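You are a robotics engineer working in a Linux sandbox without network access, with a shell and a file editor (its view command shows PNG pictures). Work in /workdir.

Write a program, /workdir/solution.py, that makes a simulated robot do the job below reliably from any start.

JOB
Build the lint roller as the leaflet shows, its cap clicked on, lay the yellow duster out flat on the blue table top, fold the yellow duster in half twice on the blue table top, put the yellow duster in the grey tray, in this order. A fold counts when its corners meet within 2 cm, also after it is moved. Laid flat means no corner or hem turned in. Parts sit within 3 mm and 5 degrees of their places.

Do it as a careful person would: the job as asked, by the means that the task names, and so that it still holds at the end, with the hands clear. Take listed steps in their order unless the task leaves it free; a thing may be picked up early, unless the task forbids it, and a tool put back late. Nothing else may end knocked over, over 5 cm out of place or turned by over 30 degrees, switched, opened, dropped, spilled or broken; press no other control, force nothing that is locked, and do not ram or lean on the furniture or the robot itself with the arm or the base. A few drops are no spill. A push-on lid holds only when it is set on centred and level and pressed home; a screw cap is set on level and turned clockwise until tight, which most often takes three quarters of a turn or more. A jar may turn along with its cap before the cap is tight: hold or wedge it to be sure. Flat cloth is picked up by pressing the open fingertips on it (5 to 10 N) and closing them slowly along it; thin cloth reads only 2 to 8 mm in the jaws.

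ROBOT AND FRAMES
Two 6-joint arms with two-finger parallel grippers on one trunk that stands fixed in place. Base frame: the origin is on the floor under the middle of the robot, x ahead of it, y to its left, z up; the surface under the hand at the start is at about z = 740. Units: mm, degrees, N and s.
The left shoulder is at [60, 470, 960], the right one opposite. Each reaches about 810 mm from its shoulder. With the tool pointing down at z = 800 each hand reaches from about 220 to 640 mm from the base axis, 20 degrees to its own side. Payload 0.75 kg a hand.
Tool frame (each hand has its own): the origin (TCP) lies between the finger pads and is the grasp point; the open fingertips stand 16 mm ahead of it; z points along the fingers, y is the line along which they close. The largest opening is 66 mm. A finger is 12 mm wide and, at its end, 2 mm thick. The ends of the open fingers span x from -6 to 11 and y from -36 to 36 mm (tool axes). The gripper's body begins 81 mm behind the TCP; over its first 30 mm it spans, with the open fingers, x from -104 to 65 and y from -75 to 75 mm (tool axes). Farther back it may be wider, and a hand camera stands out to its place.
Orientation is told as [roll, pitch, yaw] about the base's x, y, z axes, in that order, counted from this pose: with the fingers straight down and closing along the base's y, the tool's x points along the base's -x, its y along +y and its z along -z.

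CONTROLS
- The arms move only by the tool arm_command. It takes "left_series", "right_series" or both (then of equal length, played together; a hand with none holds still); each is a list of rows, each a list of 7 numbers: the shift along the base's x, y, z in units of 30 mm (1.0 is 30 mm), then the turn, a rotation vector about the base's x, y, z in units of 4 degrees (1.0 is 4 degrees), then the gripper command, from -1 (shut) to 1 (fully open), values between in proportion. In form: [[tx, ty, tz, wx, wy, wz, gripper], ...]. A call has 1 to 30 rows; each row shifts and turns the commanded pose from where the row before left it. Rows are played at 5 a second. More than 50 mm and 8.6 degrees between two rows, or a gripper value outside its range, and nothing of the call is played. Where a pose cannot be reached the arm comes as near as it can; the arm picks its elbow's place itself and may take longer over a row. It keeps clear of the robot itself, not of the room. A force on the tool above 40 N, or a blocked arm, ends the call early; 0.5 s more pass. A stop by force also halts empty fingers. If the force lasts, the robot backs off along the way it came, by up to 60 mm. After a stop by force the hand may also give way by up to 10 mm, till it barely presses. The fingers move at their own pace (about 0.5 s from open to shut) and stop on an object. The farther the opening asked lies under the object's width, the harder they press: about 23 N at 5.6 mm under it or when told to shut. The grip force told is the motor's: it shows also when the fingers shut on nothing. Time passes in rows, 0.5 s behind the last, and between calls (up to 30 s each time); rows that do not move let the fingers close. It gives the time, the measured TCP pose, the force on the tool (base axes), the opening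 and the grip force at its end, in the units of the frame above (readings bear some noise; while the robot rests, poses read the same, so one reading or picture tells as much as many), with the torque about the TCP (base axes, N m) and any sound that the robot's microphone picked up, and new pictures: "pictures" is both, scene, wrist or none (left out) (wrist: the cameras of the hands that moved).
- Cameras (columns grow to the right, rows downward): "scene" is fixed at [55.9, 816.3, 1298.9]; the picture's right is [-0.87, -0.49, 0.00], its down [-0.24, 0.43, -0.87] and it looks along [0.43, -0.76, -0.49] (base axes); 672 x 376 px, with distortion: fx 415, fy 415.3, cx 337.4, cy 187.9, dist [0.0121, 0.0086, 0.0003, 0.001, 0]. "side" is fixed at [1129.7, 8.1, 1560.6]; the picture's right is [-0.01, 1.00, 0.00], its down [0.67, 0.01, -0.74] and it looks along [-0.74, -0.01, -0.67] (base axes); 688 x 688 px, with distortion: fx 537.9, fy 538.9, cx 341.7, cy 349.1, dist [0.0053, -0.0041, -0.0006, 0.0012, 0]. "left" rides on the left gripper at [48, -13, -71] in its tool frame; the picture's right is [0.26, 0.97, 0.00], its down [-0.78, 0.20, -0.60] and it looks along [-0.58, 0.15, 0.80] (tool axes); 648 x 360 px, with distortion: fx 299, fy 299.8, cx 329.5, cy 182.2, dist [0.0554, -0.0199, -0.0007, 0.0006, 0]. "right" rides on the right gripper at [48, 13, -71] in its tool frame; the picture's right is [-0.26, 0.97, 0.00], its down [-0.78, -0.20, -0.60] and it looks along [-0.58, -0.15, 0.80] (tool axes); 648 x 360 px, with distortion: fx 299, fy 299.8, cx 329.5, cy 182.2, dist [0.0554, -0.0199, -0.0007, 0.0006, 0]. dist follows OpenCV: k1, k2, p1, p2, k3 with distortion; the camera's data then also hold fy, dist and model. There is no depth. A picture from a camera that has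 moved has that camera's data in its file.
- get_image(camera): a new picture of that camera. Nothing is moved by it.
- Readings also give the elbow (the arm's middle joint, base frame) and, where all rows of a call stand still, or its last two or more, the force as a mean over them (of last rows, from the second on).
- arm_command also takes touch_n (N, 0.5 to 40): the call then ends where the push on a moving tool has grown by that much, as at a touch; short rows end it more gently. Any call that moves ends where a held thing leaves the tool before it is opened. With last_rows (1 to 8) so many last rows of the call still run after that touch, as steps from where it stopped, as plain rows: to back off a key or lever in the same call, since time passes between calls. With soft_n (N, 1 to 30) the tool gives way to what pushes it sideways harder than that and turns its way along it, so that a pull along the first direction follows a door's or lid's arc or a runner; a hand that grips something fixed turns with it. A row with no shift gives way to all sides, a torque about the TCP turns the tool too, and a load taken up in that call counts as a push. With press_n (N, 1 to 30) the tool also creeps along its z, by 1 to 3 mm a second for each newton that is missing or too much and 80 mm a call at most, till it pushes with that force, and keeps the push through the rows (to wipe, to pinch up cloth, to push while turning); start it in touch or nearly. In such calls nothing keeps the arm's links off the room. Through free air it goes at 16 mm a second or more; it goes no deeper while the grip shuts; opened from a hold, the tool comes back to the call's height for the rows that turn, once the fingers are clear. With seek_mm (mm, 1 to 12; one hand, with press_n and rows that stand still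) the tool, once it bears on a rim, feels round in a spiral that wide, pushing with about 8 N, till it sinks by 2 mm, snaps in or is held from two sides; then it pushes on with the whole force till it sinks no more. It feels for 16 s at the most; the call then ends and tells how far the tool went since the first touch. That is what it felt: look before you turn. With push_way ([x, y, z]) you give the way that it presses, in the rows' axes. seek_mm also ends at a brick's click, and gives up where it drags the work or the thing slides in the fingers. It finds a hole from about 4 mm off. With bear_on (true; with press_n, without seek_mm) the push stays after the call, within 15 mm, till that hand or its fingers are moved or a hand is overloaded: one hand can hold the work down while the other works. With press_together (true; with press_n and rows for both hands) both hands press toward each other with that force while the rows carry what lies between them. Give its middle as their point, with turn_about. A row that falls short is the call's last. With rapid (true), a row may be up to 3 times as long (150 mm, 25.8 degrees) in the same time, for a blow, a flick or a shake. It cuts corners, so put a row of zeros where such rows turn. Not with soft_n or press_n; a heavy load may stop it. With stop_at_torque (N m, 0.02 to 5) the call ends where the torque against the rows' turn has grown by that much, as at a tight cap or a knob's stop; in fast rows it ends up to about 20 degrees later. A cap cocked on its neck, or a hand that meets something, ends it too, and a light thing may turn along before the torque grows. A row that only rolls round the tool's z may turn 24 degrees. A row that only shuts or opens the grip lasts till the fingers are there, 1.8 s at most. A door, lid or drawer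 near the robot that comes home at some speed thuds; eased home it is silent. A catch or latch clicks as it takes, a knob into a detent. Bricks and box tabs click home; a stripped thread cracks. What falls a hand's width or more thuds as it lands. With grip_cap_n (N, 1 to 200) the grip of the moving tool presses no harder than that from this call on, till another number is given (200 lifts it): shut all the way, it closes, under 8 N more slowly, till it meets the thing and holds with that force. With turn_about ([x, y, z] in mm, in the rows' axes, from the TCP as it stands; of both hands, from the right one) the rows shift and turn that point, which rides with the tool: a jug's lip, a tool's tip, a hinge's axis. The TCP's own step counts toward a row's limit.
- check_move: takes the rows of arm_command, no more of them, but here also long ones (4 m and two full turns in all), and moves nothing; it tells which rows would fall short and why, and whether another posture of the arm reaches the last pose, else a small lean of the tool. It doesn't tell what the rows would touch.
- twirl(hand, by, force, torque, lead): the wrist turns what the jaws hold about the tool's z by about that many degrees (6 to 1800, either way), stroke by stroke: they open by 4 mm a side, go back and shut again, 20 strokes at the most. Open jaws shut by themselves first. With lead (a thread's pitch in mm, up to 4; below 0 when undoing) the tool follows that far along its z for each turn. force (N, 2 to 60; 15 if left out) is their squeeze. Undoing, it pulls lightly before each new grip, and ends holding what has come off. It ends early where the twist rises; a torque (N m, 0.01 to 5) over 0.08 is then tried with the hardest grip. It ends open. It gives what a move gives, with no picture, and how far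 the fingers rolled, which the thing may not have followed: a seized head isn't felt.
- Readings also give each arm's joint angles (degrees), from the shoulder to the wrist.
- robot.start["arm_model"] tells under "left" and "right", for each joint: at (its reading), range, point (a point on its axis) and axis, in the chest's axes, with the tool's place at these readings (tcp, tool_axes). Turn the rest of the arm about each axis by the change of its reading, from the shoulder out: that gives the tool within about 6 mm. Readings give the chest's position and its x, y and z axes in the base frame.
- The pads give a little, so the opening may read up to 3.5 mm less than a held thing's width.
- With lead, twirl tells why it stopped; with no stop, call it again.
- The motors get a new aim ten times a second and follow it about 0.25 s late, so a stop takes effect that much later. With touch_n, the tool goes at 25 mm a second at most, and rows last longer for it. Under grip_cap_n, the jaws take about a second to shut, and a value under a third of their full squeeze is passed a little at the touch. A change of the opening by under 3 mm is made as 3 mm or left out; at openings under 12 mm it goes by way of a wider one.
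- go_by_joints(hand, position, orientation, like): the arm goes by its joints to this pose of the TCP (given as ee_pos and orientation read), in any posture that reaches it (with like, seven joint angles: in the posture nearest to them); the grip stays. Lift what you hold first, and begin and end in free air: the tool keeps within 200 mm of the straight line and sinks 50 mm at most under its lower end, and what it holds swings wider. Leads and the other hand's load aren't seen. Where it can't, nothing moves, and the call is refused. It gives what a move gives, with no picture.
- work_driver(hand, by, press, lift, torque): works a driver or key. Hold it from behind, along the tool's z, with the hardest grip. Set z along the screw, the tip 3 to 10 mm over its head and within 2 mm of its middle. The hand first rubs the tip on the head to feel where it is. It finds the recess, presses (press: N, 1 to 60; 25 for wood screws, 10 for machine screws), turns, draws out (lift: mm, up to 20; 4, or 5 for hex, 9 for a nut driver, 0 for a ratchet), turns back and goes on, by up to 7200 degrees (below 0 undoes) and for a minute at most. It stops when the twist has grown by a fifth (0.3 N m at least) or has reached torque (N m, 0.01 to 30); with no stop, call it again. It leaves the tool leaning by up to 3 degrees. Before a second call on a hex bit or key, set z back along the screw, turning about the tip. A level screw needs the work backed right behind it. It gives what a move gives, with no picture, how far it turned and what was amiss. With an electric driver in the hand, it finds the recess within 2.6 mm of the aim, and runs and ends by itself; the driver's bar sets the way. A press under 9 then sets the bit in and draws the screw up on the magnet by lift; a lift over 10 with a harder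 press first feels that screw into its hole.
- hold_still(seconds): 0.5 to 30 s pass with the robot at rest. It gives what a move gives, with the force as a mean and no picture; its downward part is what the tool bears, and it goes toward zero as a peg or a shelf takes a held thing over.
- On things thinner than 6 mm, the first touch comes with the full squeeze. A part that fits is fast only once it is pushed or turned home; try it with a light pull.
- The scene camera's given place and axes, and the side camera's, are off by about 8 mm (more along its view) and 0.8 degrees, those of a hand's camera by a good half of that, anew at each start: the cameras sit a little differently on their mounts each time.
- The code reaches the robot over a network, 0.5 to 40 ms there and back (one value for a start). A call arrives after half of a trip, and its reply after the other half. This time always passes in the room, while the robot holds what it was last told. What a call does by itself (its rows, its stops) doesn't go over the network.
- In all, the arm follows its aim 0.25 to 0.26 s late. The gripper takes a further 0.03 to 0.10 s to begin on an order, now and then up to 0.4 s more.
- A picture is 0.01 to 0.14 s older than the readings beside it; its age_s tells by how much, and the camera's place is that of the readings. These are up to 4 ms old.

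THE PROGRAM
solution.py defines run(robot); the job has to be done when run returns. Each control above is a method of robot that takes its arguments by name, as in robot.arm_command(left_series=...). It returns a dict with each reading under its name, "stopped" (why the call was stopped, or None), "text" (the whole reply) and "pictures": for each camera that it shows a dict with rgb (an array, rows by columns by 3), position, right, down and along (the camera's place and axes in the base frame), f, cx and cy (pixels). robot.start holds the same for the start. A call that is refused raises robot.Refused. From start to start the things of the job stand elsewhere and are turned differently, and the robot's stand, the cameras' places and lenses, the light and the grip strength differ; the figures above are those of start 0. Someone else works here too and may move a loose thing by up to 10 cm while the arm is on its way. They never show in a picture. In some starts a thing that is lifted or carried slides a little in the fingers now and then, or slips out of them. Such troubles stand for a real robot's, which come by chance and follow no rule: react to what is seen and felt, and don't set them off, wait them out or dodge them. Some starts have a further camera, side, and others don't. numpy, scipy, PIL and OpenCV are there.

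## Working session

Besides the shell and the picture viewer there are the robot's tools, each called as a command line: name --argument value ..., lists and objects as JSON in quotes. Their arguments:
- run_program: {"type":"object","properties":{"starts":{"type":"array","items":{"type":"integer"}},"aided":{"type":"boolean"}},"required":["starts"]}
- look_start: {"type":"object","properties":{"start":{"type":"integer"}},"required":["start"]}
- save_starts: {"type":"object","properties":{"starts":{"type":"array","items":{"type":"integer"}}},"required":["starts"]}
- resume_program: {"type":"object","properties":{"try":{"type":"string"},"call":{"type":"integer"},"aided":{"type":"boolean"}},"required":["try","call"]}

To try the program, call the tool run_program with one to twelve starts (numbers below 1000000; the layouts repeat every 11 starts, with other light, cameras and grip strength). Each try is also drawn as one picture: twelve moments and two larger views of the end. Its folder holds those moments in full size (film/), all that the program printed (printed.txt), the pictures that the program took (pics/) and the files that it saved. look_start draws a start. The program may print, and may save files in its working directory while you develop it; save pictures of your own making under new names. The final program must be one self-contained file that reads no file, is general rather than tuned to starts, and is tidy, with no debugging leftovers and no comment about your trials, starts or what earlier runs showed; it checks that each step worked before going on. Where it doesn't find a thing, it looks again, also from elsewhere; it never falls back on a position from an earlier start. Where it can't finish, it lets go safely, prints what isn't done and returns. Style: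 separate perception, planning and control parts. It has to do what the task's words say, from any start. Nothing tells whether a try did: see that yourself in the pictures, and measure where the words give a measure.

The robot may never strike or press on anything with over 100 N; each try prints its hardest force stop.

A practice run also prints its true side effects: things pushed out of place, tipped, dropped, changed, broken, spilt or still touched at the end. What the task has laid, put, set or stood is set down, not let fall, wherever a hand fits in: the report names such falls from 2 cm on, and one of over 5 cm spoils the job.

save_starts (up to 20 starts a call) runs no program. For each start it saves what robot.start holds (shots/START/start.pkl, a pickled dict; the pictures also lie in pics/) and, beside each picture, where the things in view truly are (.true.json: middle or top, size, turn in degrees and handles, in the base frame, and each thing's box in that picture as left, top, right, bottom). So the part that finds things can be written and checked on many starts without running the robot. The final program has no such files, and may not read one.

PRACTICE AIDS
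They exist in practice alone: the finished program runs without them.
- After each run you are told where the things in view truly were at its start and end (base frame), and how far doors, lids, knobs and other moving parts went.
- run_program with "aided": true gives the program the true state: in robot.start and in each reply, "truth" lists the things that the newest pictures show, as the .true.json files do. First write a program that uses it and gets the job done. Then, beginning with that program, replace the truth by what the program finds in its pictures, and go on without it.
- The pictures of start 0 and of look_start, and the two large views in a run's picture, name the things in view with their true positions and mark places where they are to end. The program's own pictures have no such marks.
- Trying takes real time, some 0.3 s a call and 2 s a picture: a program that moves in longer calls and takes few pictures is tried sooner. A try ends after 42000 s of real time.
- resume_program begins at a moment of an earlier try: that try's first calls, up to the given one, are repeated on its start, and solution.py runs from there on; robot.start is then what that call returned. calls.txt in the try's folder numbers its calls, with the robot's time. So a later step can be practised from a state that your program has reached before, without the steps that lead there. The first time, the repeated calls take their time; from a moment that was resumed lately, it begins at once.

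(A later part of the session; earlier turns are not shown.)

```bash
cd /workdir; cat src/h_roller.py; cat src/c_scene.py
```

```text
# ======================================================================================
# The job: the lint roller
# ======================================================================================

BUILDER, WATCHER = "left", "right"


def find_again(rig, names):
    """Look round until each of the loose parts is seen at its known place or found elsewhere."""
    bodies, views, missing = rig.scene.bodies, [], set(names)
    for pose in PART_VIEWS[BUILDER][4:] + PART_VIEWS[BUILDER][:4] + SECOND_VIEWS:
        views += tour(rig, BUILDER, [pose])
        missing -= {name for name in missing if name in bodies and still_there(bodies, views[-1], name)}
        for name in sorted(missing) if len(views) >= 3 else ():
            pairs = find_parts(views, name, *PARTS_AREA)
            if len(pairs) >= 2:
                old=bodies.get(name) #D
                bodies[name] = Body(name, upright(np.median([face_centre(fit.body) for _, fit in pairs], 0)))
                missing.remove(name)
                note('found',name,bodies[name].pose.p,len(pairs),old and old.pose.p) #D
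        if not missing:
            return
    raise Failure("can't find the " + " and the ".join(sorted(missing)) + " standing on the table")


def reach_for(rig, name):
    """Bring the open fingers before a part, as seen from there. Returns the pose that holds it."""
    scene = rig.scene
    for _ in range(5):
        rating, grasp = plan_grasp(scene, rig.arms[BUILDER], scene.bodies[name])
        note('grasp',name,round(rating),round(heading(grasp.R[:,2])),rig.arms[BUILDER].joints(grasp)) #D
        if rating < -3:
            raise Failure(f"there is no room to take the {name}")
        rig.travel(BUILDER, backed_off(grasp), opening=OPEN)
        body = sight(scene.bodies, rig.look(BUILDER), name)
        if body is None:
            find_again(rig, [name])
            continue
        moved = body.pose.p - scene.bodies[name].pose.p
        scene.bodies[name] = body
        if norm(moved) < 7:
            return grasp.shifted(moved)
    raise Failure(f"the {name} doesn't stay in view")


def pick(rig, name, grasp):
    """Move the open fingers forward round an upright part and close them. Returns whether they hold it."""
    hold = HOLDS[name]
    for left in (45, 25, 12, 5, 0):
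        rig.move(BUILDER, backed_off(grasp, left), pace=15, rest=0)
    rig.settle(BUILDER, grasp, 1.5, 4)
    rig.grip([BUILDER], min(hold.width + 12, OPEN), 1, grip_cap_n=hold.squeeze)
    rig.grip([BUILDER], hold.width - 8, 5, gradually=True)
    rig.grip([BUILDER], SHUT)
    note('width',rig.width(BUILDER),rig.reply['left_finger_force'],rig.pose(BUILDER).p-grasp.p) #D
    if abs(rig.width(BUILDER) - hold.width) > 5:
        let_go(rig)
        return False
    tool = rig.pose(BUILDER)
    in_hand = tool.inverse() @ Pose(rig.scene.bodies.pop(name).pose.p, rot([0, 0, heading(tool.R[:, 1]) - 90]))
    rig.held[BUILDER] = Body(name, in_hand.shifted([0, -in_hand.to_world(hold.height * UP)[1], 0]))
    return True


def let_go(rig):
    rig.grip([BUILDER], min(rig.width(BUILDER) + 18, OPEN), 3, gradually=True, grip_cap_n=200)
    rig.held[BUILDER] = None
    rig.move(BUILDER, backed_off(rig.pose(BUILDER)), pace=15, opening=OPEN)


def check_stand(scene, view, trust, carried=()):
    """Bring the handle's pose up to date; it has a little play in its holder."""
    handle = Body("handle", scene.bodies["stand"].pose)
    spread = trust * np.array([1, 1, 0.6, 0.15, 0.15, 1])
    fit = fit_body(view, handle, spread, 6, [*others_than(scene.bodies, "stand"), *carried], pivot=150)
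    note('stand',round(fit.quality,2),len(fit.match.points),LAST[:5]) #D
    if fit.quality > 0.6 and len(fit.match.points) >= 40:
        shift = fit.body.pose.to_world(200 * UP) - handle.pose.to_world(200 * UP)
        for name, body in scene.bodies.items():
            if norm((body.pose.p - handle.pose.p)[:2]) < 10:
                scene.bodies[name] = Body(name, body.pose.shifted(shift))


class Fitting:
    """Lowers the held part along the stand's axis onto its seat, while the other hand's camera watches."""

    # Where to aim, along and across the fingers, when the part doesn't go in at once.
    AIMS = [(0, 0), (0, 0), (0, 1.5), (0, -1.5), (1.5, 0), (-1.5, 0), (0, 3), (0, -3), (0, 0)]

    def __init__(self, rig):
        self.rig, self.scene = rig, rig.scene
        self.name = rig.held[BUILDER].name
        self.seat, self.hold = SEATS[self.name], HOLDS[self.name]
        _, self.azimuth = plan_placing(self.scene, rig.arms[BUILDER], rig.held[BUILDER])
        self.origin = self.part().pose
        self.level = rot([0, 0, self.azimuth])
        self.aim = np.zeros(3)
        self.lag = 0.0
        self.trace=[]; note('placing',round(_),round(self.azimuth)) #D

    def holds(self):
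        return self.rig.held[BUILDER] is not None and abs(self.rig.width(BUILDER) - self.hold.width) < 6

    def part(self):
        if not self.holds():
            raise Setback(f"the {self.name} has slipped out of the fingers")
        return Body(self.name, self.rig.pose(BUILDER) @ self.rig.held[BUILDER].pose)

    def foot(self):
        """Where the part's foot is on the stand: along the fingers, across them and up."""
        return (self.part().pose.p - self.scene.bodies["stand"].pose.p) @ self.level

    def goal(self, height, tilt=0.0):
        place = on_stand(self.scene, height).shifted(self.level @ self.aim)
        return carrying(self.rig.held[BUILDER], Pose(place.p, rot(tilt * self.level[:, 1])), self.azimuth)

    def note_part(self, pose):
        self.rig.held[BUILDER] = Body(self.name, self.rig.pose(BUILDER).inverse() @ pose)

    def look_along(self, trust):
        """See the part and the stand by the hand's own camera, which tells best what lies across the fingers."""
        view = self.rig.look(BUILDER)
        fit = fit_held(view, self.part(), (0.4, 1.5, 0.6, 2, 1, 1), others_than(self.scene.bodies))
        note('along',round(fit.quality,2),self.part().pose.step_to(fit.body.pose),self.rig.width(BUILDER)) #D
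        if fit.quality > 0.5:
            self.note_part(fit.body.pose)
        if trust:
            check_stand(self.scene, view, trust, [self.part()])

    def look_across(self, held=True):
        """See by the other hand's camera how the part stands to its guide. Returns the part's foot, or None."""
        view, bodies = self.rig.look(WATCHER), self.scene.bodies
        view.mask_fingers(self.rig.pose(BUILDER), self.rig.width(BUILDER))
        part = self.part() if held else bodies[self.name]
        others = {name: body for name, body in bodies.items() if name != "stand"} | {self.name: part}
        handle = Body("handle", bodies["stand"].pose)
        for guide, spread, reach in ((handle, 4, 12), (handle, 1.5, 4), (others.get(self.seat.guide), 1, 4)):
            if guide is not None:
                top = height_of(guide.name)
                fit = fit_body(view, guide, spread * np.array([1, 1, 0.6, 0.2, 0.2, 1]), reach,
                               others_than(others, guide.name), pivot=top - 30)
                note('  guide',guide.name,round(fit.quality,2),len(fit.match.points),LAST[:5]) #D
                if fit.quality > 0.55:
                    view.camera = view.camera.shifted(guide.pose.to_world(top * UP) - fit.body.pose.to_world(top * UP))
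        fit = fit_held(view, part, (2, 0.3, 2, 0.3, 2, 1), others_than(others, self.name), height_of(self.name) > 50)
        note('across',round(fit.quality,2),len(fit.match.points),part.pose.step_to(fit.body.pose)) #D
        if fit.quality < 0.7 or len(fit.match.points) < 20:
            return None
        if held:
            self.note_part(fit.body.pose)
        return (fit.body.pose.p - handle.pose.p) @ self.level

    def step(self, down, gain):
        """Go down a little, and take back a share of the error to the side."""
        before = self.foot()
        x, y, _ = before - self.aim
        self.rig.shift(BUILDER, self.level @ [-gain * x, -gain * y, -down], pace=6, rest=0)
        self.lag = max(0.0, self.lag + down - 1.1 * (before - self.foot())[2])
        self.trace.append(self.foot()) #D

    def descend(self, height, stride, patience):
        """Go down to a height. Returns False where the command gets ahead of the part by patience."""
        while self.foot()[2] > height:
            if self.lag > patience:
                return False
            self.step(np.clip(self.foot()[2] - height - 4, 2, stride), 0.3)
        return True

    def ease(self, rise=0.0):
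        self.rig.shift(BUILDER, max(self.lag + rise, 0) * UP, pace=8, rest=0)
        self.lag = 0.0

    def arrive(self):
        """Come to the stand by way of a place from which it shows beside the part."""
        self.rig.shift(BUILDER, 25 * UP, pace=8, rest=0)
        aside = 0 if self.name in ("ring", "cap") else 70
        lookouts = [self.goal(self.seat.clear + HOVER).shifted(self.level @ [-100, y, 0]) for y in (aside, -aside)]
        self.rig.travel(BUILDER, max(lookouts, key=lambda pose: min(self.rig.arms[BUILDER].leeway(pose), 0)))
        self.look_along(1.5)
        self.rig.move(BUILDER, self.goal(self.seat.clear + HOVER + 8), pace=20)
        self.rig.travel(WATCHER, plan_watching(self.scene, self.rig.arms[WATCHER], self.azimuth))

    def sink_to(self, height):
        """Come down to a height in free air, and close in on the aim."""
        for _ in range(14):
            gap = self.foot()[2] - height
            if gap < 1 and norm((self.foot() - self.aim)[:2]) < 0.6:
                break
            self.step(np.clip(0.5 * gap, 0, 5), 0.7)
        self.lag = 0.0

    def line_up(self):
        """Look at the part above the stand from both sides, then bring it just over its guide."""
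        for height in (HOVER + 8, HOVER):
            self.rig.move(BUILDER, self.goal(self.seat.clear + height), pace=8, rest=0)
        self.look_along(0.8)
        self.look_across()
        for height in (HOVER - 5, HOVER - 10):
            self.rig.move(BUILDER, self.goal(self.seat.clear + height, self.seat.tilt), pace=8, rest=0)
        self.sink_to(self.seat.entry + 10)
        self.look_across()
        self.sink_to(self.seat.entry + (1.2 if self.seat.tilt else 3))

    def hook(self):
        """Draw a tilted sleeve's low rim against its guide, and set the sleeve upright about that rim."""
        self.aim[0] -= 5.5
        self.sink_to(self.seat.entry + 1.2)
        for share in (0.75, 0.5, 0.25, 0):
            self.rig.move(BUILDER, self.goal(self.seat.entry - 3 + 4 * share, share * self.seat.tilt), rest=0)
            self.trace.append(self.foot()) #D

    def enter(self):
        """Bring the part onto its guide."""
        for along, across in self.AIMS:
            self.aim = np.array([along + (3.5 if self.seat.tilt else 0), across, 0.0])
            self.line_up()
            note('lined',*self.trace); self.trace=[] #D
            if self.seat.tilt:
                self.hook()
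            ok=self.descend(self.seat.entry - (6 if self.seat.guide == "handle" else 12), 2, 9); note('ENTER',self.name,ok,*self.trace); self.trace=[] #D
            if self.descend(self.seat.entry - (6 if self.seat.guide == "handle" else 12), 2, 9):
                self.aim = np.zeros(3)
                self.look_along(0)
                self.look_across()
                if self.foot()[2] < self.seat.entry - 3 and norm(self.foot()[:2]) < 5:
                    return
            self.ease(4)
            self.rig.shift(BUILDER, (self.seat.clear + HOVER - self.foot()[2]) * UP, pace=8)
        raise Setback(f"the {self.name} doesn't go onto the handle")

    def click(self):
        """Press the cap down until it is heard to click."""
        self.rig.heard.clear()
        while self.lag < 55 and self.rig.force(BUILDER)[2] < 33:
            self.step(3, 0.7)
            if any(word in sound for sound in self.rig.heard for word in ("snap", "click")):
                return True
        return False

    def push_home(self):
        """Bring the part from its guide's top to its seat."""
        for _ in range(6):
            if self.name != "cap":
                self.descend(self.seat.home - 4, 12, 7)
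            clicked = self.name == "cap" and self.click()
            note('pushed',clicked,round(self.lag),*self.trace[::2],self.foot()); self.trace=[] #D
            self.ease(-4)
            if clicked:
                return
            self.look_along(0)
            self.look_across()
            if self.name != "cap" and self.foot()[2] < self.seat.home + 2.5:
                return
            self.rig.move(BUILDER, self.goal(self.foot()[2] + 4), pace=4)
        raise Setback(f"the {self.name} doesn't go home")

    def leave(self):
        """Let go, and look whether the part is on the stand. Returns its height over its seat, or None."""
        let_go(self.rig)
        seated = Body(self.name, Pose(self.scene.bodies["stand"].pose.p + self.seat.home * UP, self.level))
        self.scene.bodies[self.name] = seated
        check_stand(self.scene, self.rig.look(BUILDER), 1.5)
        foot = self.look_across(held=False)
        note('SEATED',self.name,foot,self.seat.home) #D
        return None if foot is None else foot[2] - self.seat.home

    def take_again(self, gap):
        """Take hold of the part, which has stayed a gap above its seat, and bring it home."""
        body = self.scene.bodies[self.name] = Body(self.name, self.scene.bodies[self.name].pose.shifted(gap * UP))
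        if pick(self.rig, self.name, holding(body, self.azimuth, self.hold.leans[0])):
            self.push_home()

    def put_back(self):
        """Draw the part off the stand and set it down where it stood."""
        rig = self.rig
        rig.shift(BUILDER, max(self.seat.clear + HOVER - self.foot()[2], 0) * UP, pace=8)
        rig.travel(WATCHER, PARKED[WATCHER])
        goal = carrying(rig.held[BUILDER], self.origin, heading(self.origin.R[:, 0]))
        rig.travel(BUILDER, goal.shifted(40 * UP))
        for rise in (20, 8, 3, 0, -1):
            rig.move(BUILDER, goal.shifted(rise * UP), pace=5, rest=0)
        let_go(rig)
        self.scene.bodies[self.name] = Body(self.name, upright(self.origin.p))

    def run(self):
        """Returns whether the part is on its seat; in any case the hand has let go of it."""
        try:
            self.arrive()
            self.enter()
            self.push_home()
            gap = self.leave()
            if gap is not None and gap > 3:
                self.take_again(gap)
                self.leave()
            return True
        except Setback as setback:
            print(f"Trying again: {setback}.")
        if self.holds():
            self.put_back()
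            return False
        gap = self.leave()
        if gap is None:
            del self.scene.bodies[self.name]
        elif gap > 2:
            self.take_again(gap)
            self.leave()
        return gap is not None


def build_roller(rig):
    for index, name in enumerate(PARTS):
        for attempt in range(4):
            if index or attempt or not all(part in rig.scene.bodies for part in PARTS):
                find_again(rig, PARTS[index:])
            seated = pick(rig, name, reach_for(rig, name)) and Fitting(rig).run()
            rig.travel(WATCHER, PARKED[WATCHER])
            if seated:
                break
        else:
            raise Failure(f"the {name} can't be put on the handle")
        checkpoint(rig,name); print({n:(t['centre'],t['tilt']) for n,t in SPY[0].truth.items() if n in ('stand',name)}) #D
    park(rig)


# ======================================================================================
# Perception: the things on the table
# ======================================================================================

PARTS_AREA = (180, -250), (700, 560)
LEAFLET_SIZE = (195, 420, 265)
LEAFLET_LEAN = 36
TRAY_SIZE, TRAY_RIM, TRAY_FLOOR = 250, 770.0, 744.0


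def find_parts(views, name, low, high, spread=(4, 4, 3, 1.5, 1.5, 1)):
    """The (view, fit) pairs that agree on where a standing thing is."""
    sightings = [(view, fit) for view in views for fit in find_standing(view, name, low, high, spread)
                 if fit.quality > 0.45]
    group = agreeing(sightings, 4.5 * spread[0])
    return group if any(fit.quality > 0.6 for _, fit in group) else []


def others_than(bodies, *names):
    return [body for name, body in bodies.items() if name not in names]


def sight(bodies, view, name):
    """A standing part as the view shows it at or near its known place, or None."""
    known = bodies[name]
    near = find_standing(view, name, known.pose.p[:2] - 60, known.pose.p[:2] + 60, (3, 3, 2, 1, 1, 1))
    guesses = [Body(name, known.pose.shifted([x, y, 0])) for x, y in product((0, -5, 5), repeat=2)]
    fits = [fit_body(view, body, (2, 2, 2, 0.7, 0.7, 1), 8, others_than(bodies, name))
            for body in guesses + [fit.body for fit in near if fit.quality > 0.4]]
    best = max(fits, key=lambda fit: fit.quality * (len(fit.match.points) >= 25))
    note('sight',name,round(best.quality,2),len(best.match.points),best.body.pose.p-known.pose.p) #D
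    if best.quality < 0.55 or len(best.match.points) < 25:
        return None
    return Body(name, Pose(best.body.pose.p, np.eye(3)))


def still_there(bodies, view, name):
    fit = fit_body(view, bodies[name], (2, 2, 1.5, 0.5, 0.5, 1), 4, others_than(bodies, name))
    return fit.quality > 0.6 and len(fit.match.points) >= 25


def fit_held(view, body, spread, others=(), search=True):
    """Fit a part in the fingers, which close along its y axis; it may have slid or turned between them."""
    def fit(x=0, z=0, turn=0, wider=0.0):
        return fit_body(view, body, spread + wider * np.array([1, 0, 1, 0, 2, 0]), 6 if search else 4, others,
                        flats=True, pivot=HOLDS[body.name].height, start=[x, 0, z, 0, turn, 0], swell=0.3)

    near = fit()
    if near.quality > 0.66 or not search:
        return near
    far = max((fit(*start, wider=6.0) for start in product((-6, 0, 6), (-12, -6, 0, 6), (-12, 0, 12))),
              key=lambda fit: fit.quality * (len(fit.match.points) > 0.7 * len(near.match.points)))
    return far if far.quality > max(near.quality + 0.12, 0.6) else near


def contrast_map(views, colour, grid):
    """From 1 where the views show the colour at the grid's points to -1 where they show the table."""
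    total, count = np.zeros(grid.shape[:2], np.float32), 0.5
    for view in views:
        pixels = view.project(grid)
        total += view.sample((view.colours[colour] - view.colours["table"]) * view.free, pixels)
        count = count + view.sample(view.free.astype(np.float32), pixels)
    return total / count


def find_patch(views, colour, low, high, z, inside, around, turns):
    """The pose at which a rectangle shows a colour and the rest of a larger one shows the table.

    The rectangles are (lowest x, highest x, half the width in y) in the pose's own frame.
    """
    pitch = 4.0
    grid = level_grid(low, high, z, pitch)
    contrast = contrast_map(views, colour, grid)
    offsets = np.moveaxis(np.mgrid[-62:63, -62:63], 0, -1) * pitch
    best = 0.45, None
    for turn in turns:
        x, y = offsets @ toward(turn), np.abs(offsets @ toward(turn + 90))
        core, whole = ((x > a) & (x < b) & (y < c) for a, b, c in (inside, around))
        kernel = core / core.sum() - (whole & ~core) / (whole & ~core).sum()
        score = cv2.filter2D(contrast, -1, kernel.astype(np.float32), borderType=cv2.BORDER_CONSTANT)
        if score.max() > best[0]:
            best = score.max(), Pose(grid.reshape(-1, 3)[score.argmax()], rot([0, 0, turn]))
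    return best[1]


def find_leaflet(views):
    """The middle of the foot of the leaflet's face, with x pointing away from the robot."""
    half = LEAFLET_SIZE[1] / 2
    return find_patch(views, "white", (380, -250), (850, 750), TABLE_Z,
                      (0, 30, half), (-30, 30, half + 20), range(-30, 31, 2))


def find_tray(views):
    """The middle of the tray at the height of its rim."""
    half = TRAY_SIZE / 2
    return find_patch(views, "grey", (150, -750), (750, -50), TRAY_RIM,
                      (-half, half, half), (-half - 25, half + 25, half + 25), range(-44, 45, 2))


def find_table_front(views):
    """The x at which the table begins."""
    grid = level_grid((140, -300), (420, 300), TABLE_Z, 2.0)
    table, seen = np.zeros((2, len(grid)))
    for view in views:
        pixels = view.project(grid)
        table += view.sample(view.colours["table"] * view.free, pixels).sum(1)
        seen += view.sample(view.free.astype(np.float32), pixels).sum(1)
    return grid[np.cumsum(table / np.maximum(seen, 1) - 0.25).argmin(), 0, 0]
```

```bash
cd /workdir; cat src/i_duster.py; cat src/g_survey.py; cat dev/x_t2.py; cat lay.sh mk.sh dev/t.sh
```

```text
# ======================================================================================
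# The job: handling the duster
# ======================================================================================

PRESS = {"press_n": 8, "push_way": [0.0, 0.0, -1.0]}
FIRM_PRESS = {**PRESS, "press_n": 14}
# While they press, the fingertips creep away from the shoulder by about this much for each newton.
CREEP = 0.55
# Once they slide, they creep by this share of that again.
SLIDING_CREEP = 0.7


def stop(x, y, z, azimuth=0.0, lean=0.0):
    return Pose(np.array([x, y, z], float), tool_axes(azimuth, lean))


def gaze(rig, hand, targets, distance, azimuth):
    """Views of those points of the table that the hand can look at."""
    views = []
    for target in targets:
        pose = plan_gaze(rig.scene, rig.arms[hand], target, distance, azimuth)
        if pose is None: note('no gaze',hand,target) #D
        if pose is not None:
            rig.travel(hand, pose, opening=OPEN)
            views.append(rig.look(hand))
            views[-1].mask(rig.scene.blocks())
    return views


def look_over(rig, hand, targets, azimuth, z=CLOTH_Z):
    """The duster's silhouette, from views of the targets or else of the whole table."""
    views = gaze(rig, hand, targets, 400, azimuth)
    cloth = Silhouette(views, *CLOTH_AREA, 2.0, z)
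    if cloth.area < 3000:
        views += gaze(rig, hand, [(x, -SIDES[hand] * y) for y in (0, 350) for x in (260, 400, 540)], 400, azimuth)
        cloth = Silhouette(views, *CLOTH_AREA, 2.0, z)
    show(cloth,'over') #D
    if cloth.area < 3000:
        raise Setback("the duster isn't in sight")
    return cloth


def holds_cloth(rig, hand):
    return rig.openings[hand] == SHUT and rig.width(hand) > 0.5


def check_hold(rig, hands=HANDS):
    if not all(holds_cloth(rig, hand) for hand in hands):
        note('LOST',[rig.width(h) for h in hands]) #D
        raise Setback("the duster has slipped out of the fingers")


def line_between(rig):
    return line_through({hand: rig.tips(hand) for hand in HANDS})


def creep(rig, hand, press):
    """How far a press on the table drives a hand's fingertips away from its shoulder."""
    return at_height(CREEP * press["press_n"] * toward(rig.arms[hand].outward(rig.tips(hand))), 0)


def touch_down(rig, poses, rise=8):
    """Bring the fingertips from just above down on the cloth; from the given rise on, they feel their way."""
    poses = {hand: pose.shifted(rise * UP - creep(rig, hand, PRESS) / 2) for hand, pose in poses.items()}
    for more in (16, 4):
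        rig.move_all({hand: pose.shifted(more * UP) for hand, pose in poses.items()}, 8, rest=0)
    for hand, pose in poses.items():
        rig.settle(hand, pose, 1.5, 3)
    rig.grip(poses, None, 8 + rise // 4, grip_cap_n=200, **PRESS)


def rolled(pose, by):
    """A pose turned about the level line that runs between its fingertips."""
    return tips_at(pose.to_world(TIPS), rot(by * unit(np.cross(pose.R[:, 1], UP))) @ pose.R)


def level(rig, hand):
    """Press firmly, and roll the hand until both its fingertips bear."""
    rig.play({hand: [rig.pose(hand).shifted(creep(rig, hand, PRESS) - creep(rig, hand, FIRM_PRESS))]}, 4, **FIRM_PRESS)
    roll = 0.0
    log=[] #D
    for _ in range(8):
        torque = rig.torque(hand) @ unit(np.cross(rig.pose(hand).R[:, 1], UP))
        log.append(f'{np.degrees(np.arcsin(rig.pose(hand).R[2,1])):.1f}:{torque*100:.0f}') #D
        if abs(torque) < (0.16 if abs(roll) != 0.2 else 0.25):
            break
        roll = np.sign(torque) * (max(abs(roll) / 2, 0.2) if roll * torque < 0 else abs(roll) or 0.8)
        rig.play({hand: [rolled(rig.pose(hand), roll)]}, 2, **FIRM_PRESS)
    note('level',hand,' '.join(log)) #D


def gather(rig, paths, press=PRESS):
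    """Close the pressing fingertips along the cloth while the hands follow their paths, and take the press off them."""
    paths = {hand: [pose.shifted(-min(k / 6, 1) * SLIDING_CREEP * creep(rig, hand, press)) for k, pose in enumerate(path, 1)]
             for hand, path in paths.items()}
    stopped = rig.play(paths, 0, SHUT, gradually=True, **press)
    rig.grip(paths, SHUT, 4 if stopped else 2)
    note('  gathered',[rig.width(h) for h in paths],[rig.tips(h) for h in paths]) #D
    unload(rig, paths, press)


def unload(rig, hands, press):
    """Raise pressing fingertips just off the table, without letting them slide as the arms relax."""
    places = {hand: rig.tips(hand) for hand in hands}
    for _ in range(4):
        rig.move_all({hand: rig.pose(hand).shifted(at_height(places[hand] - rig.tips(hand), 6) + creep(rig, hand, press) / 4)
                      for hand in hands}, rest=0)


def pinch(rig, hand, pose):
    """Pinch up a pleat of cloth. Returns whether the fingers hold it."""
    rig.travel(hand, pose.shifted(45 * UP), opening=PINCH_OPENING)
    touch_down(rig, {hand: pose})
    a=rig.pose(hand); f=rig.force(hand)[2] #D
    gather(rig, {hand: [rig.pose(hand)] * 12})
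    note('pinch',hand,pose.to_world(TIPS)[:2],'az',round(wrap(heading(pose.R[:,1])-90)),'lean',round(lean_of(pose)),a.p-pose.p,'F',f,'w',rig.width(hand)) #D
    return holds_cloth(rig, hand)


def take_tip(rig, hand, tip, way, azimuths=None, reach=60):
    """Look closely for a tip of the duster that points a given way, within some reach of a place, and pinch it."""
    arm = rig.arms[hand]
    outward = arm.outward(tip)
    for attempt in range(3):
        targets = [tip - 20 * way + ahead * toward(outward) for ahead in (-35, 35)]
        near = Silhouette(gaze(rig, hand, targets, 240, outward), tip - 120, tip + 120, 1.0)
        rim = near.rim[near.sure & (norm(near.rim - tip) < reach)]
        if not len(rim):
            show(near,'nothing') #D
            break
        tip = rim[(rim @ way).argmax()]
        pose = plan_pinch(rig.scene, arm, near, tip - 10 * attempt * way,
                          outward + np.arange(-110, 111, 10) if azimuths is None else azimuths)
        show(near,'near',[tip]+([] if pose is None else [pose.to_world(TIPS+[0,y,0])[:2] for y in (-23,23)])) #D
        if pose is None:
            break
        if pinch(rig, hand, pose):
            return
    note('take_tip failed',hand) #D
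    raise Setback("a tip of the duster can't be pinched")


def release(rig, hands, opening=PINCH_OPENING):
    """Open the fingers slowly and draw them off the cloth."""
    rig.grip(hands, opening, 1 + int(opening / 6.5), gradually=True)
    rig.move_all({hand: backed_off(rig.pose(hand), 80) for hand in hands}, 12)


def bring_to_height(rig, hands, height):
    rig.lead({hand: [Pose(at_height(rig.tips(hand), TABLE_Z + height), rig.pose(hand).R)] for hand in hands}, 15)


def clear_hands(rig):
    """Set down what the hands still hold of the duster, and take them out of the way."""
    holding_hands = [hand for hand in HANDS if holds_cloth(rig, hand)]
    if holding_hands:
        bring_to_height(rig, holding_hands, 45)
        release(rig, holding_hands)
    park(rig, sorted(HANDS, key=lambda hand: -rig.tips(hand)[2]))


def tauten(rig, most):
    """Move the hands apart until the cloth pulls at them. Returns the span at which it is just straight."""
    pulls = []
    while line_between(rig).span < most:
        along = at_height(toward(line_between(rig).angle), 0)
        rig.play({hand: [rig.pose(hand).shifted(4 * side * along)] for hand, side in SIDES.items()}, 0)
        check_hold(rig)
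        pulls.append((rig.force("right") - rig.force("left")) @ along / 2)
        if len(pulls) > 2 and pulls[-1] > min(pulls[1:]) + 3 or len(pulls) > 60:
            break
    note('  pulls',round(line_between(rig).span),np.array(pulls[-12:])) #D
    return line_between(rig).span - 6


# ======================================================================================
# The job: spreading the duster
# ======================================================================================

class Spreading:
    """Brings the duster from a heap to lie flat.

    The tail of a cloth that was hung up and then drawn out along the table is one of its corners,
    and the hem across from one that is held straight hangs free. So each grip leads to a better one.
    """

    # The hands' azimuths under each grip. The second one untwists the corner that the left hand holds.
    BY_TIPS = {"left": -25, "right": 25}
    BY_CORNERS = {"left": -135, "right": 25}
    BY_HEM = {"left": -90, "right": 90}

    def __init__(self, rig):
        self.rig = rig
        self.ground = plan_ground(rig.scene)
        self.near, self.middle = max(self.ground.near, EASY_NEAR) - 14, self.ground.middle
        self.azimuths = self.BY_TIPS

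    def both(self, *places, tilt=0):
        """Lead both hands through places: how far from the near side, at which height, how far apart."""
        def stop_for(hand, x, z, span):
            across, rise = span * toward(tilt)
            return stop(self.near + x, self.middle + SIDES[hand] * across / 2, TABLE_Z + z + (0.35 - SIDES[hand] / 2) * rise,
                        self.azimuths[hand], leans_apart(span)[0] if self.azimuths == self.BY_HEM else 0)

        places = np.vstack([places[:1]] + [np.linspace(a, b, 4)[1:] for a, b in zip(places, places[1:])])
        stops = {hand: [stop_for(hand, *place) for place in places] for hand in HANDS}
        stops["left"] = [given_room(self.rig.scene, self.rig.arms["left"], place, np.array([0, -1, 0]))
                         for place in stops["left"]]
        self.rig.lead(stops)
        check_hold(self.rig)

    def hang_up(self):
        """Lift the duster clear of the table and straighten it between the hands. Returns their span."""
        span = np.clip(line_between(self.rig).span - 15, 210, 290 if self.azimuths == self.BY_HEM else 230)
        bring_to_height(self.rig, HANDS, 140)
        self.both((150, 280, span), (150, 390, span))
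        span=tauten(self.rig, 375); duster(self.rig,tag=f'taut {span:.0f}'); return span #D
        return tauten(self.rig, 375)

    def look(self, *aheads):
        return look_over(self.rig, "right", [(self.near + ahead, self.middle - 20) for ahead in aheads], 15)

    def take_heap(self):
        """Take the duster by the right hand at the first of its tips that can be pinched."""
        for turn in (0, 60, -60, 130, -130):
            heap = self.look(70, 210, 350)
            way = toward(self.rig.arms["right"].outward(heap.centre()) + 180 + turn)
            tip, reach = heap.tip(way), 60
            if heap.area > CLOTH_SIZE ** 2 / 3.5:
                # Hung up by a corner, an open duster would roll up into a rope.
                tip, reach = max(heap.rim[np.abs(norm(heap.rim - tip) - 115) < 5], key=way.dot), 15
            try:
                return take_tip(self.rig, "right", tip, way, reach=reach)
            except Setback:
                continue
        raise Setback("the duster can't be picked up")

    def draw_out(self):
        """Draw the duster out to the right by the right hand, and give its tail to the left hand."""
        rig, x, y = self.rig, self.near + 110, max(self.middle, -90)
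        # A thick pleat holds several layers, and less of the duster hangs from it.
        for length in (270, 160, 60) if rig.width("right") < 4.8 else (190, 110, 40):
            bring_to_height(rig, ["right"], 210)
            rig.lead({"right": [stop(x, y, 1130, 50), stop(x, y + 90, 1240, 55)]}, 35, rest=4)
            duster(rig,tag='hang') #D
            rig.lead({"right": [stop(x, y + 150, 1205, 55), stop(x, y + 60, 1060, 50), stop(x, y - 0.4 * length, 920, 45),
                                stop(x, y - length, 830, 45)]})
            duster(rig,tag=f'drawn {length}') #D
            check_hold(rig, ["right"])
            strip = look_over(rig, "left", [(x, y + 160), (x, y + 20)], -80)
            hold = rig.tips("right")[:2]
            tail = strip.rim[(norm(strip.rim - hold) * (strip.rim[:, 1] > hold[1])).argmax()]
            try:
                return take_tip(rig, "left", tail, unit(tail - hold))
            except Setback:
                park(rig, ["left"])
        raise Setback("the duster's tail can't be pinched")

    def take_tail(self, span):
        """Draw the duster out toward the robot and give its tail to the right hand."""
        slack = np.clip(span - 60, 220, 280)
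        self.both((350, 375, span), (320, 290, span), (195, 135, span), (90, 60, slack), (34, 18, slack))
        duster(self.rig,tag='toward') #D
        release(self.rig, ["right"])
        take_tip(self.rig, "right", self.look(170, 310).tip(toward(-10)), toward(-10))
        self.azimuths = self.BY_CORNERS

    def lay_free_hem(self, span):
        """Lay the lower part of the duster out on the near side, and let go of it."""
        if self.azimuths == self.BY_CORNERS:
            # Tilted, the duster lets its turned-in sides fall open.
            self.both((150, 390, span - 8), tilt=32)
            self.rig.grip(HANDS, None, 3)
            self.both((150, 390, span))
        self.both((-5, 355, span), (10, 335, span), (110, 295, span), (190, 262, span), (290, 165, span),
                  (280, 100, 250), (260, 22, 250))
        duster(self.rig,tag='away') #D
        release(self.rig, HANDS)
        park(self.rig, ["left"])

    def near_tips(self, cloth):
        tips = {hand: cloth.tip(toward(180 - 45 * side)) for hand, side in SIDES.items()}
        note('area',round(cloth.area/350**2,2),' hem',*tips.values(),round(line_through(tips).span)) #D
        if not 270 < line_through(tips).span < 385 or cloth.area < CLOTH_SIZE ** 2 / 3:
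            raise Setback("the duster's hem doesn't lie open")
        return tips

    def take_hem(self, tips):
        """Pinch the duster's two near corners."""
        line = line_through(tips)
        for hand in HANDS[::-1]:
            take_tip(self.rig, hand, tips[hand], toward(line.angle + 90 - 45 * SIDES[hand]), np.array([line.inward(hand)]))
        self.azimuths = self.BY_HEM

    def lay_flat(self, tips):
        """Take the near hem by its very edge, lift the duster, and lay it out toward the robot."""
        rig = self.rig
        span = take_edge(rig, tips, 1)[0].span
        self.azimuths = self.BY_HEM
        bring_to_height(rig, HANDS, 140)
        nearer = max(EASY_NEAR - self.ground.near, 0)
        self.both((150, 280, span), (150, 400, span), *[(ahead - nearer, height, span) for ahead, height in (
            (375, 368), (385, 336), (377, 315), (335, 275), (215, 135), (120, 58), (65, 25))])
        # Near the robot's base, the hands lean away from it.
        rig.lead({hand: [Pose(np.array([self.ground.near + FLAPS[1], self.middle + side * span / 2, TABLE_Z + SWEEP_HEIGHT]),
                              rot([0, 0.65 * nearer, 0]) @ tool_axes(-90 * side, 0))] for hand, side in SIDES.items()}, 10)
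        duster(rig,tag='laid') #D
        sweep_off(rig, HANDS, toward(180), 26, 30)
        rig.move_all({hand: rig.pose(hand).shifted([50, 0, 30]) for hand in HANDS}, rest=0)
        park(rig, ["left"])

    def is_flat(self, cloth):
        corners = cloth.corners()
        cut, stray = rim_faults(cloth, corners)
        duster(self.rig,tag=f'FLAT? sides {sides_of(corners)} cut {cut:.1f} stray {stray:.1f} area {cloth.area/350**2:.3f}') #D
        return np.abs(sides_of(corners) - CLOTH_SIZE - 3).max() < 13 and cut < 12 and stray < 9

    def run(self):
        """Returns the middle of the flat duster."""
        self.take_heap()
        self.draw_out()
        self.take_tail(self.hang_up())
        patience = 4
        while patience > 0:
            span, patience = self.hang_up(), patience - 1
            budget() #D
            if span > 355:
                self.take_tail(span)
                continue
            self.lay_free_hem(span)
            tips = self.near_tips(self.look(80, 210))
            if abs(line_through(tips).span - CLOTH_SIZE) < 13:
                patience += 0.7
                self.lay_flat(tips)
                cloth = self.look(40, 175, 310)
                if self.is_flat(cloth):
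                    return cloth.centre()
                tips = self.near_tips(cloth)
            self.take_hem(tips)
        raise Setback("the duster doesn't come to lie flat")


# ======================================================================================
# The job: looking round
# ======================================================================================

def looking(x, y, z, azimuth, lean):
    return Pose(np.array([x, y, z], float), tool_axes(azimuth, lean))


PARKED = {"left": looking(300, 470, 1080, 0, 0), "right": looking(300, -440, 1080, 0, 0)}
PART_VIEWS = {
    "left": [looking(330, 240, 1080, 0, 0), looking(370, 170, 1050, -10, -19), looking(320, 100, 1040, -50, -8),
             looking(370, 120, 1050, 55, -5), looking(370, 290, 1070, 0, -24), looking(380, 400, 1060, -25, -20),
             looking(430, 420, 1050, -95, 0), looking(280, 360, 1040, -15, 12)],
    "right": [looking(340, 0, 1050, 75, 15), looking(410, 0, 1010, 95, 18), looking(300, -20, 1010, 95, 5),
              looking(330, -60, 1060, 30, 5)],
}
TRAY_VIEWS = [looking(380, -300, 1080, 0, -15), looking(380, -420, 1080, 0, -20), looking(400, -280, 1070, -70, -10)]
SECOND_TRAY_VIEWS = [looking(430, -520, 1080, -40, -10), looking(470, -330, 1080, 0, 0), looking(400, -200, 1080, 0, -15)]
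SECOND_VIEWS = [looking(450, 330, 1060, 0, -15), looking(430, 130, 1050, -30, 0), looking(330, 330, 1050, -100, -15),
                looking(330, 150, 1050, 70, -15), looking(350, 60, 1030, -60, 0)]


def tour(rig, hand, poses):
    views = []
    for pose in poses:
        rig.travel(hand, pose)
        views.append(rig.look(hand))
    return views


def park(rig, hands=HANDS):
    """Take the hands out of the way; one that the other arm has held up goes on afterward."""
    for hand in 2 * list(hands):
        if norm(rig.pose(hand).p - PARKED[hand].p) > 45 or rig.openings[hand] != OPEN:
            rig.travel(hand, PARKED[hand], opening=OPEN)


def locate_tray(rig):
    """Find the tray where it stands now."""
    views = []
    for poses in (TRAY_VIEWS, SECOND_TRAY_VIEWS):
        views += tour(rig, "right", poses)
        tray = find_tray(views)
        if tray is not None:
            note('tray',tray.p,round(heading(tray.R[:,0]))) #D
            rig.scene.tray = tray
            return
    if rig.scene.tray is None:
        raise Failure("can't find the tray")


def survey(rig):
    """Calibrate the arms and their cameras, and find everything on the table."""
    scene = rig.scene
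    tray_views = tour(rig, "right", TRAY_VIEWS)
    views = tour(rig, "left", PART_VIEWS["left"])
    rig.travel("left", PARKED["left"])
    views += tour(rig, "right", PART_VIEWS["right"])
    rig.travel("right", PARKED["right"])
    for arm in rig.arms.values():
        if not any(calibrate_mount(view) for view in tray_views + views if view.arm is arm):
            print(f"The {arm.hand} camera keeps its nominal place: the fingers don't show well.")
    for view in tray_views + views:
        view.refresh()
    sightings = {name: find_parts(views, name, *PARTS_AREA, spread=(10, 10, 10, 3, 3, 1)) for name in LOOKS}
    if min(map(len, sightings.values())) < 2:
        views += tour(rig, "left", SECOND_VIEWS)
        sightings = {name: find_parts(views, name, *PARTS_AREA, spread=(10, 10, 10, 3, 3, 1)) for name in LOOKS}
    if not sightings["stand"]:
        raise Failure("can't find the roller's handle")
    scene.bodies = calibrate_joints(rig.arms.values(), {name: pairs for name, pairs in sightings.items() if pairs})
    for view in tray_views + views:
        view.refresh()
    scene.leaflet, scene.tray = find_leaflet(views), find_tray(tray_views)
    scene.front = find_table_front(tray_views + views)
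def main(rig,spy):
    V=dict(ck='123_start114/ck_fold2',centre=(352,-101),flap=34,open=48); V.update(VARIANT); globals().update({k:v for k,v in V.items() if k.isupper()})
    restore(rig,f'/workdir/runs/{V["ck"]}.pkl'); FLAPS[4]=V['flap']; EDGE_OPENINGS[4]=V['open']
    globals()['locate_tray']=lambda rig:None
    put_in_tray(rig,np.array(V['centre']))
#!/bin/sh
cd /workdir; (echo "VARIANT=$1"; cat ${2:-dev/x_lay.py}) > dev/_v.py; ./mk.sh dev/_v.py
#!/bin/sh
cd /workdir && cat dev/cl.py "$1" > dev/_x.py && python3 build.py dev/_x.py && python3 -c "compile(open('/workdir/solution.py').read(),'s','exec')" && echo built
cd /workdir; R=$(ls runs | tail -1); grep -aE "=L|GAPS|level|corner|INTRAY|Error|Setback|stop|SHORT|ironed" runs/$R/out.txt | sed -E 's/array//g; s/ t=[0-9]+//' | cut -c1-170
python3 - <<F
import sys; sys.path.insert(0,'/workdir/dev'); from v import *
cat(wrist('$R',[d['n'] for d in logof('$R') if re.search('closeup|(down|take_packet|in_tray|slide)/look/',d['tag'])],size=(520,400),crop=(180,100,518,360)),cols=3)
F
date
```

```bash
cd /workdir; uptime; ls -lt --time-style=full-iso runs | head -8; sed -n '/^def turn_packet/,/^# ====/p' src_bak_118/j_folding.py; cat dev/dry.py; cat dev/cl.py | head -80
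```

```text
 23:30:03 up 16:26,  0 users,  load average: 0.00, 0.00, 0.00
total 948
drwxr-xr-x 4 agent agent 4096 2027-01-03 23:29:03.094441248 +0000 130_start114
drwxr-xr-x 4 agent agent 4096 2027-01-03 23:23:37.690427523 +0000 129_start114
drwxr-xr-x 4 agent agent 4096 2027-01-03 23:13:23.946401636 +0000 128_start114
drwxr-xr-x 4 agent agent 4096 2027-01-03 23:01:19.426371077 +0000 127_start114
drwxr-xr-x 4 agent agent 4096 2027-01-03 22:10:22.418242137 +0000 126_start112
drwxr-xr-x 4 agent agent 4096 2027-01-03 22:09:58.602241133 +0000 125_start114
drwxr-xr-x 4 agent agent 4096 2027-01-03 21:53:32.590199544 +0000 123_start118
def turn_packet(rig, centre, goal, way):
    """Slide the folded duster to a place, and turn it so that its last fold, which faces the robot, faces a given way."""
    corners = look_at_rectangle(rig, centre, (CLOTH_SIZE / 2,) * 2, CLOTH_Z + 6)
    turn = wrap(heading(way) - heading(side_along(corners, toward(180))))
    stops = [stop(*corners.mean(0) + share * (goal - corners.mean(0)), TABLE_Z + 5, 20 + (share - 0.5) * turn)
             for share in np.linspace(0, 1, 5)]
    pose = tips_at(*stops[0])
    rig.travel("right", backed_off(pose, 50), opening=OPEN)
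    touch_down(rig, {"right": pose}, 14)
    rig.lead({"right": stops[1:]}, 5, rest=0, **PRESS)
    rig.look('right',**PRESS) #D
    unload(rig, ["right"], PRESS)
    bring_to_height(rig, ["right"], 60)
    gaps(rig,'packet turned') #D


def put_in_tray(rig, centre):
    """Take the folded duster by its last fold, which holds all its layers, and draw it in over the tray's wall."""
    locate_tray(rig)
    tray = rig.scene.tray
    way = -tray.R[:2, 1]
    ready = tray.p[:2] - 275 * way
    turn_packet(rig, centre, ready, way)
    for _ in range(4):
        corners = look_at_rectangle(rig, ready, (CLOTH_SIZE / 2,) * 2, CLOTH_Z + 6)
        inward = unit(side_along(corners, -way))
        pose = stance_at(rig, "right", corners[np.argsort(corners @ inward)[:2]].mean(0), inward, 4, heading(inward) - 90)
        rig.travel("right", pose.shifted(50 * UP), opening=EDGE_OPENINGS[4])
        touch_down(rig, {"right": pose}, 16)
        level(rig, "right")
        rig.look('right',**FIRM_PRESS) #D
        gather(rig, {"right": scooping(rig.pose("right"), inward, 4)}, FIRM_PRESS)
        rig.look('right'); gaps(rig,f'scooped {rig.width("right")}') #D
        # A thin grip holds only the outer layer, and would draw it off the others.
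        if 5.5 < rig.width("right") < 20:
            break
        release(rig, ["right"])
    else:
        raise Setback("the folded duster can't be picked up")
    # The less the duster is bent on its way, the less its layers shift.
    first, last = rig.tips("right")[:2], tray.p[:2] + (CLOTH_SIZE / 4 - FLAPS[4] + 12) * way
    rig.lead({"right": [stop(*place, TABLE_Z + height, heading(way) + 90) for place, height in (
        (first + 12 * way, 25), (first + 40 * way, 49), (last - 110 * way, 46), (last - 60 * way, 37), (last, 20))]}, 10)
    check_hold(rig, ["right"])
    gaps(rig,'in') #D
    release(rig, ["right"])
    corners = look_at_rectangle(rig, tray.p[:2], (CLOTH_SIZE / 2,) * 2, TRAY_FLOOR + 8)
    note('INTRAY',corners-tray.p[:2]); closeup(rig,'=END') #D
    if not rig.scene.in_tray(corners, 0):
        raise Setback("the duster doesn't lie within the tray")


# ======================================================================================
import sys,pickle,time,os; sys.path.insert(0,'/workdir/dev'); os.chdir('/tmp')
g={'__name__':'x'}; exec(open('/workdir/solution.py').read(),g); globals().update({k:v for k,v in g.items() if not k.startswith('__')})
log=pickle.load(open('/workdir/runs/122_start101/log.pkl','rb'))
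class Fake:
    Refused=RuntimeError
    def __init__(s): s.start=next(d for d in log[1030:] if d['call']=='arm_command'); s.start['pictures']={}
spy=SPY[0]=Spy(Fake()); rig=RIG[0]=Rig(spy); restore(rig,'/workdir/runs/122_start101/ck_fold2.pkl')
P={h:rig.pose(h) for h in HANDS}; W={h:60 for h in HANDS}
Rig.pose=lambda s,h:P[h]; Rig.width=lambda s,h:W[h]; Rig.torque=lambda s,h:np.zeros(3)
def play(s,paths,rest=1,opening=None,gradually=False,**o):
    for h,p in paths.items():
        s._rows(h,p,max(map(len,paths.values()))+rest,opening,gradually)
        if p: P[h]=p[-1]
        if opening is not None: W[h]=max(opening,8)
        print(sys._getframe(1).f_code.co_name,len(p),s.tips(h).round(),round(lean_of(P[h])),W[h],o.get('press_n',''))
Rig.play=play; Rig.look=lambda s,h,**o:None
g['see_corner']=lambda r,h,c,w:c; g['layers']=lambda *a:0; g['gaps']=g['closeup']=lambda rig,tag:print(tag); g['locate_tray']=lambda rig:None
ang=[0]*9
g['look_at_rectangle']=lambda rig,c,size,z=0:(lambda a:np.array([c+124*toward(45+90*k+a) for k in range(4)]))(ang.pop(0))
c=np.array([370,-80.]); put_in_tray(rig,c)


def duster(rig,cam='side',tag=''):
    rig.robot.get_image(camera='side' if 'side' in rig.robot.start['pictures'] else 'scene'); t=SPY[0].truth.get('duster')
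    if t is None: note(tag); return np.zeros((4,3))
    note(tag,[[int(x) for x in c] for c in t['own_corners']],'open',t['lies_open'],'top',t['top_z'],{k:v for k,v in t.items() if k not in('name','centre','corners','top_z','own_corners','lies_open')} or '')
    return np.array(t['own_corners'])
def START(): return int(os.getcwd().split('start')[-1])
def show(sil,tag,marks=(),corners=True):
    im=np.zeros((*sil.mask.shape,3),np.float32); w=np.zeros(sil.mask.shape,np.float32)
    for v in sil.views:
        px=v.project(sil.grid); ray=unit(sil.grid-v.camera.p); k=v.sample(v.free.astype(np.float32),px)*ray[...,2]**2
        better=k>w; im[better]=v.sample(v.smooth,px)[better]; w=np.maximum(w,k)
    s=2 if sil.pitch>=1 else 1
    im=cv2.resize((255*(im/255)**0.8).astype(np.uint8),None,fx=s,fy=s,interpolation=cv2.INTER_CUBIC); f=lambda p:tuple(int(round(u)) for u in ((np.asarray(p)[:2]-sil.low)/sil.pitch+.5)[::-1]*s)
    for p,k in zip(sil.rim[::3],sil.sure[::3]): im[f(p)[::-1][0]%im.shape[0],f(p)[::-1][1]%im.shape[1]]=(0,0,255) if k else (255,0,255)
    for p in marks: cv2.circle(im,f(p),3,(255,0,0),-1)
    if corners and 'duster' in SPY[0].truth:
        for p in SPY[0].truth['duster']['own_corners']: cv2.circle(im,f(p),5,(0,255,0),1)
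    if sil.pitch>1.5 and sil.area>0:
        c=f(sil.centre()); im=cv2.getRectSubPix(im,(520,520),c)
    cv2.imwrite(f'sil_{SPY[0].n:03d}_{tag}.png',im[::-1,::-1,::-1])
def RUN(): return int(os.getcwd().split('/')[-1].split('_')[0])
def own(rig):
    rig.robot.get_image(camera='side'); return np.array(SPY[0].truth['duster']['own_corners'])[:,:2]
LIMIT=4300
def budget():
    if time.time()-SPY[0].t0>LIMIT: raise Failure('dev time limit')
def gaps(rig,tag):
    c=duster(rig,tag=tag); note('GAPS',np.sort(norm(c[:,None,:2]-c[None,:,:2])[np.triu_indices(4,1)]).round(),'rel',(c-c.mean(0)).round().astype(int).tolist()); return c
def closeup(rig,tag):
    c=gaps(rig,tag); mid=np.array(SPY[0].truth['duster']['centre'][:2]) if 'duster' in SPY[0].truth else None
    if c[0,0]>0:
        for g in [c] if tag!='=FOLD1' else [c[np.argsort(c[:,1])[k:k+2]] for k in (2,0)]:
            p=g[g[:,2].argmin(),:2]; gaze(rig,'right',[p+40*unit(mid-p)-20*toward(15)],230,15)
        note('closeup')
def layers(rig,tag,inward,along,off=0):
    rig.robot.get_image(camera='side' if 'side' in rig.robot.start['pictures'] else 'scene'); t=SPY[0].truth.get('duster'); tips=rig.tips('right')
    c=np.array(t['own_corners']) if t else np.zeros((4,3)); d=c-tips
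    note('=L',tag,'w',rig.width('right'),tips,np.c_[-d[:,:2]@inward+off,-d[:,:2]@along,d[:,2]].round().astype(int).tolist())
```

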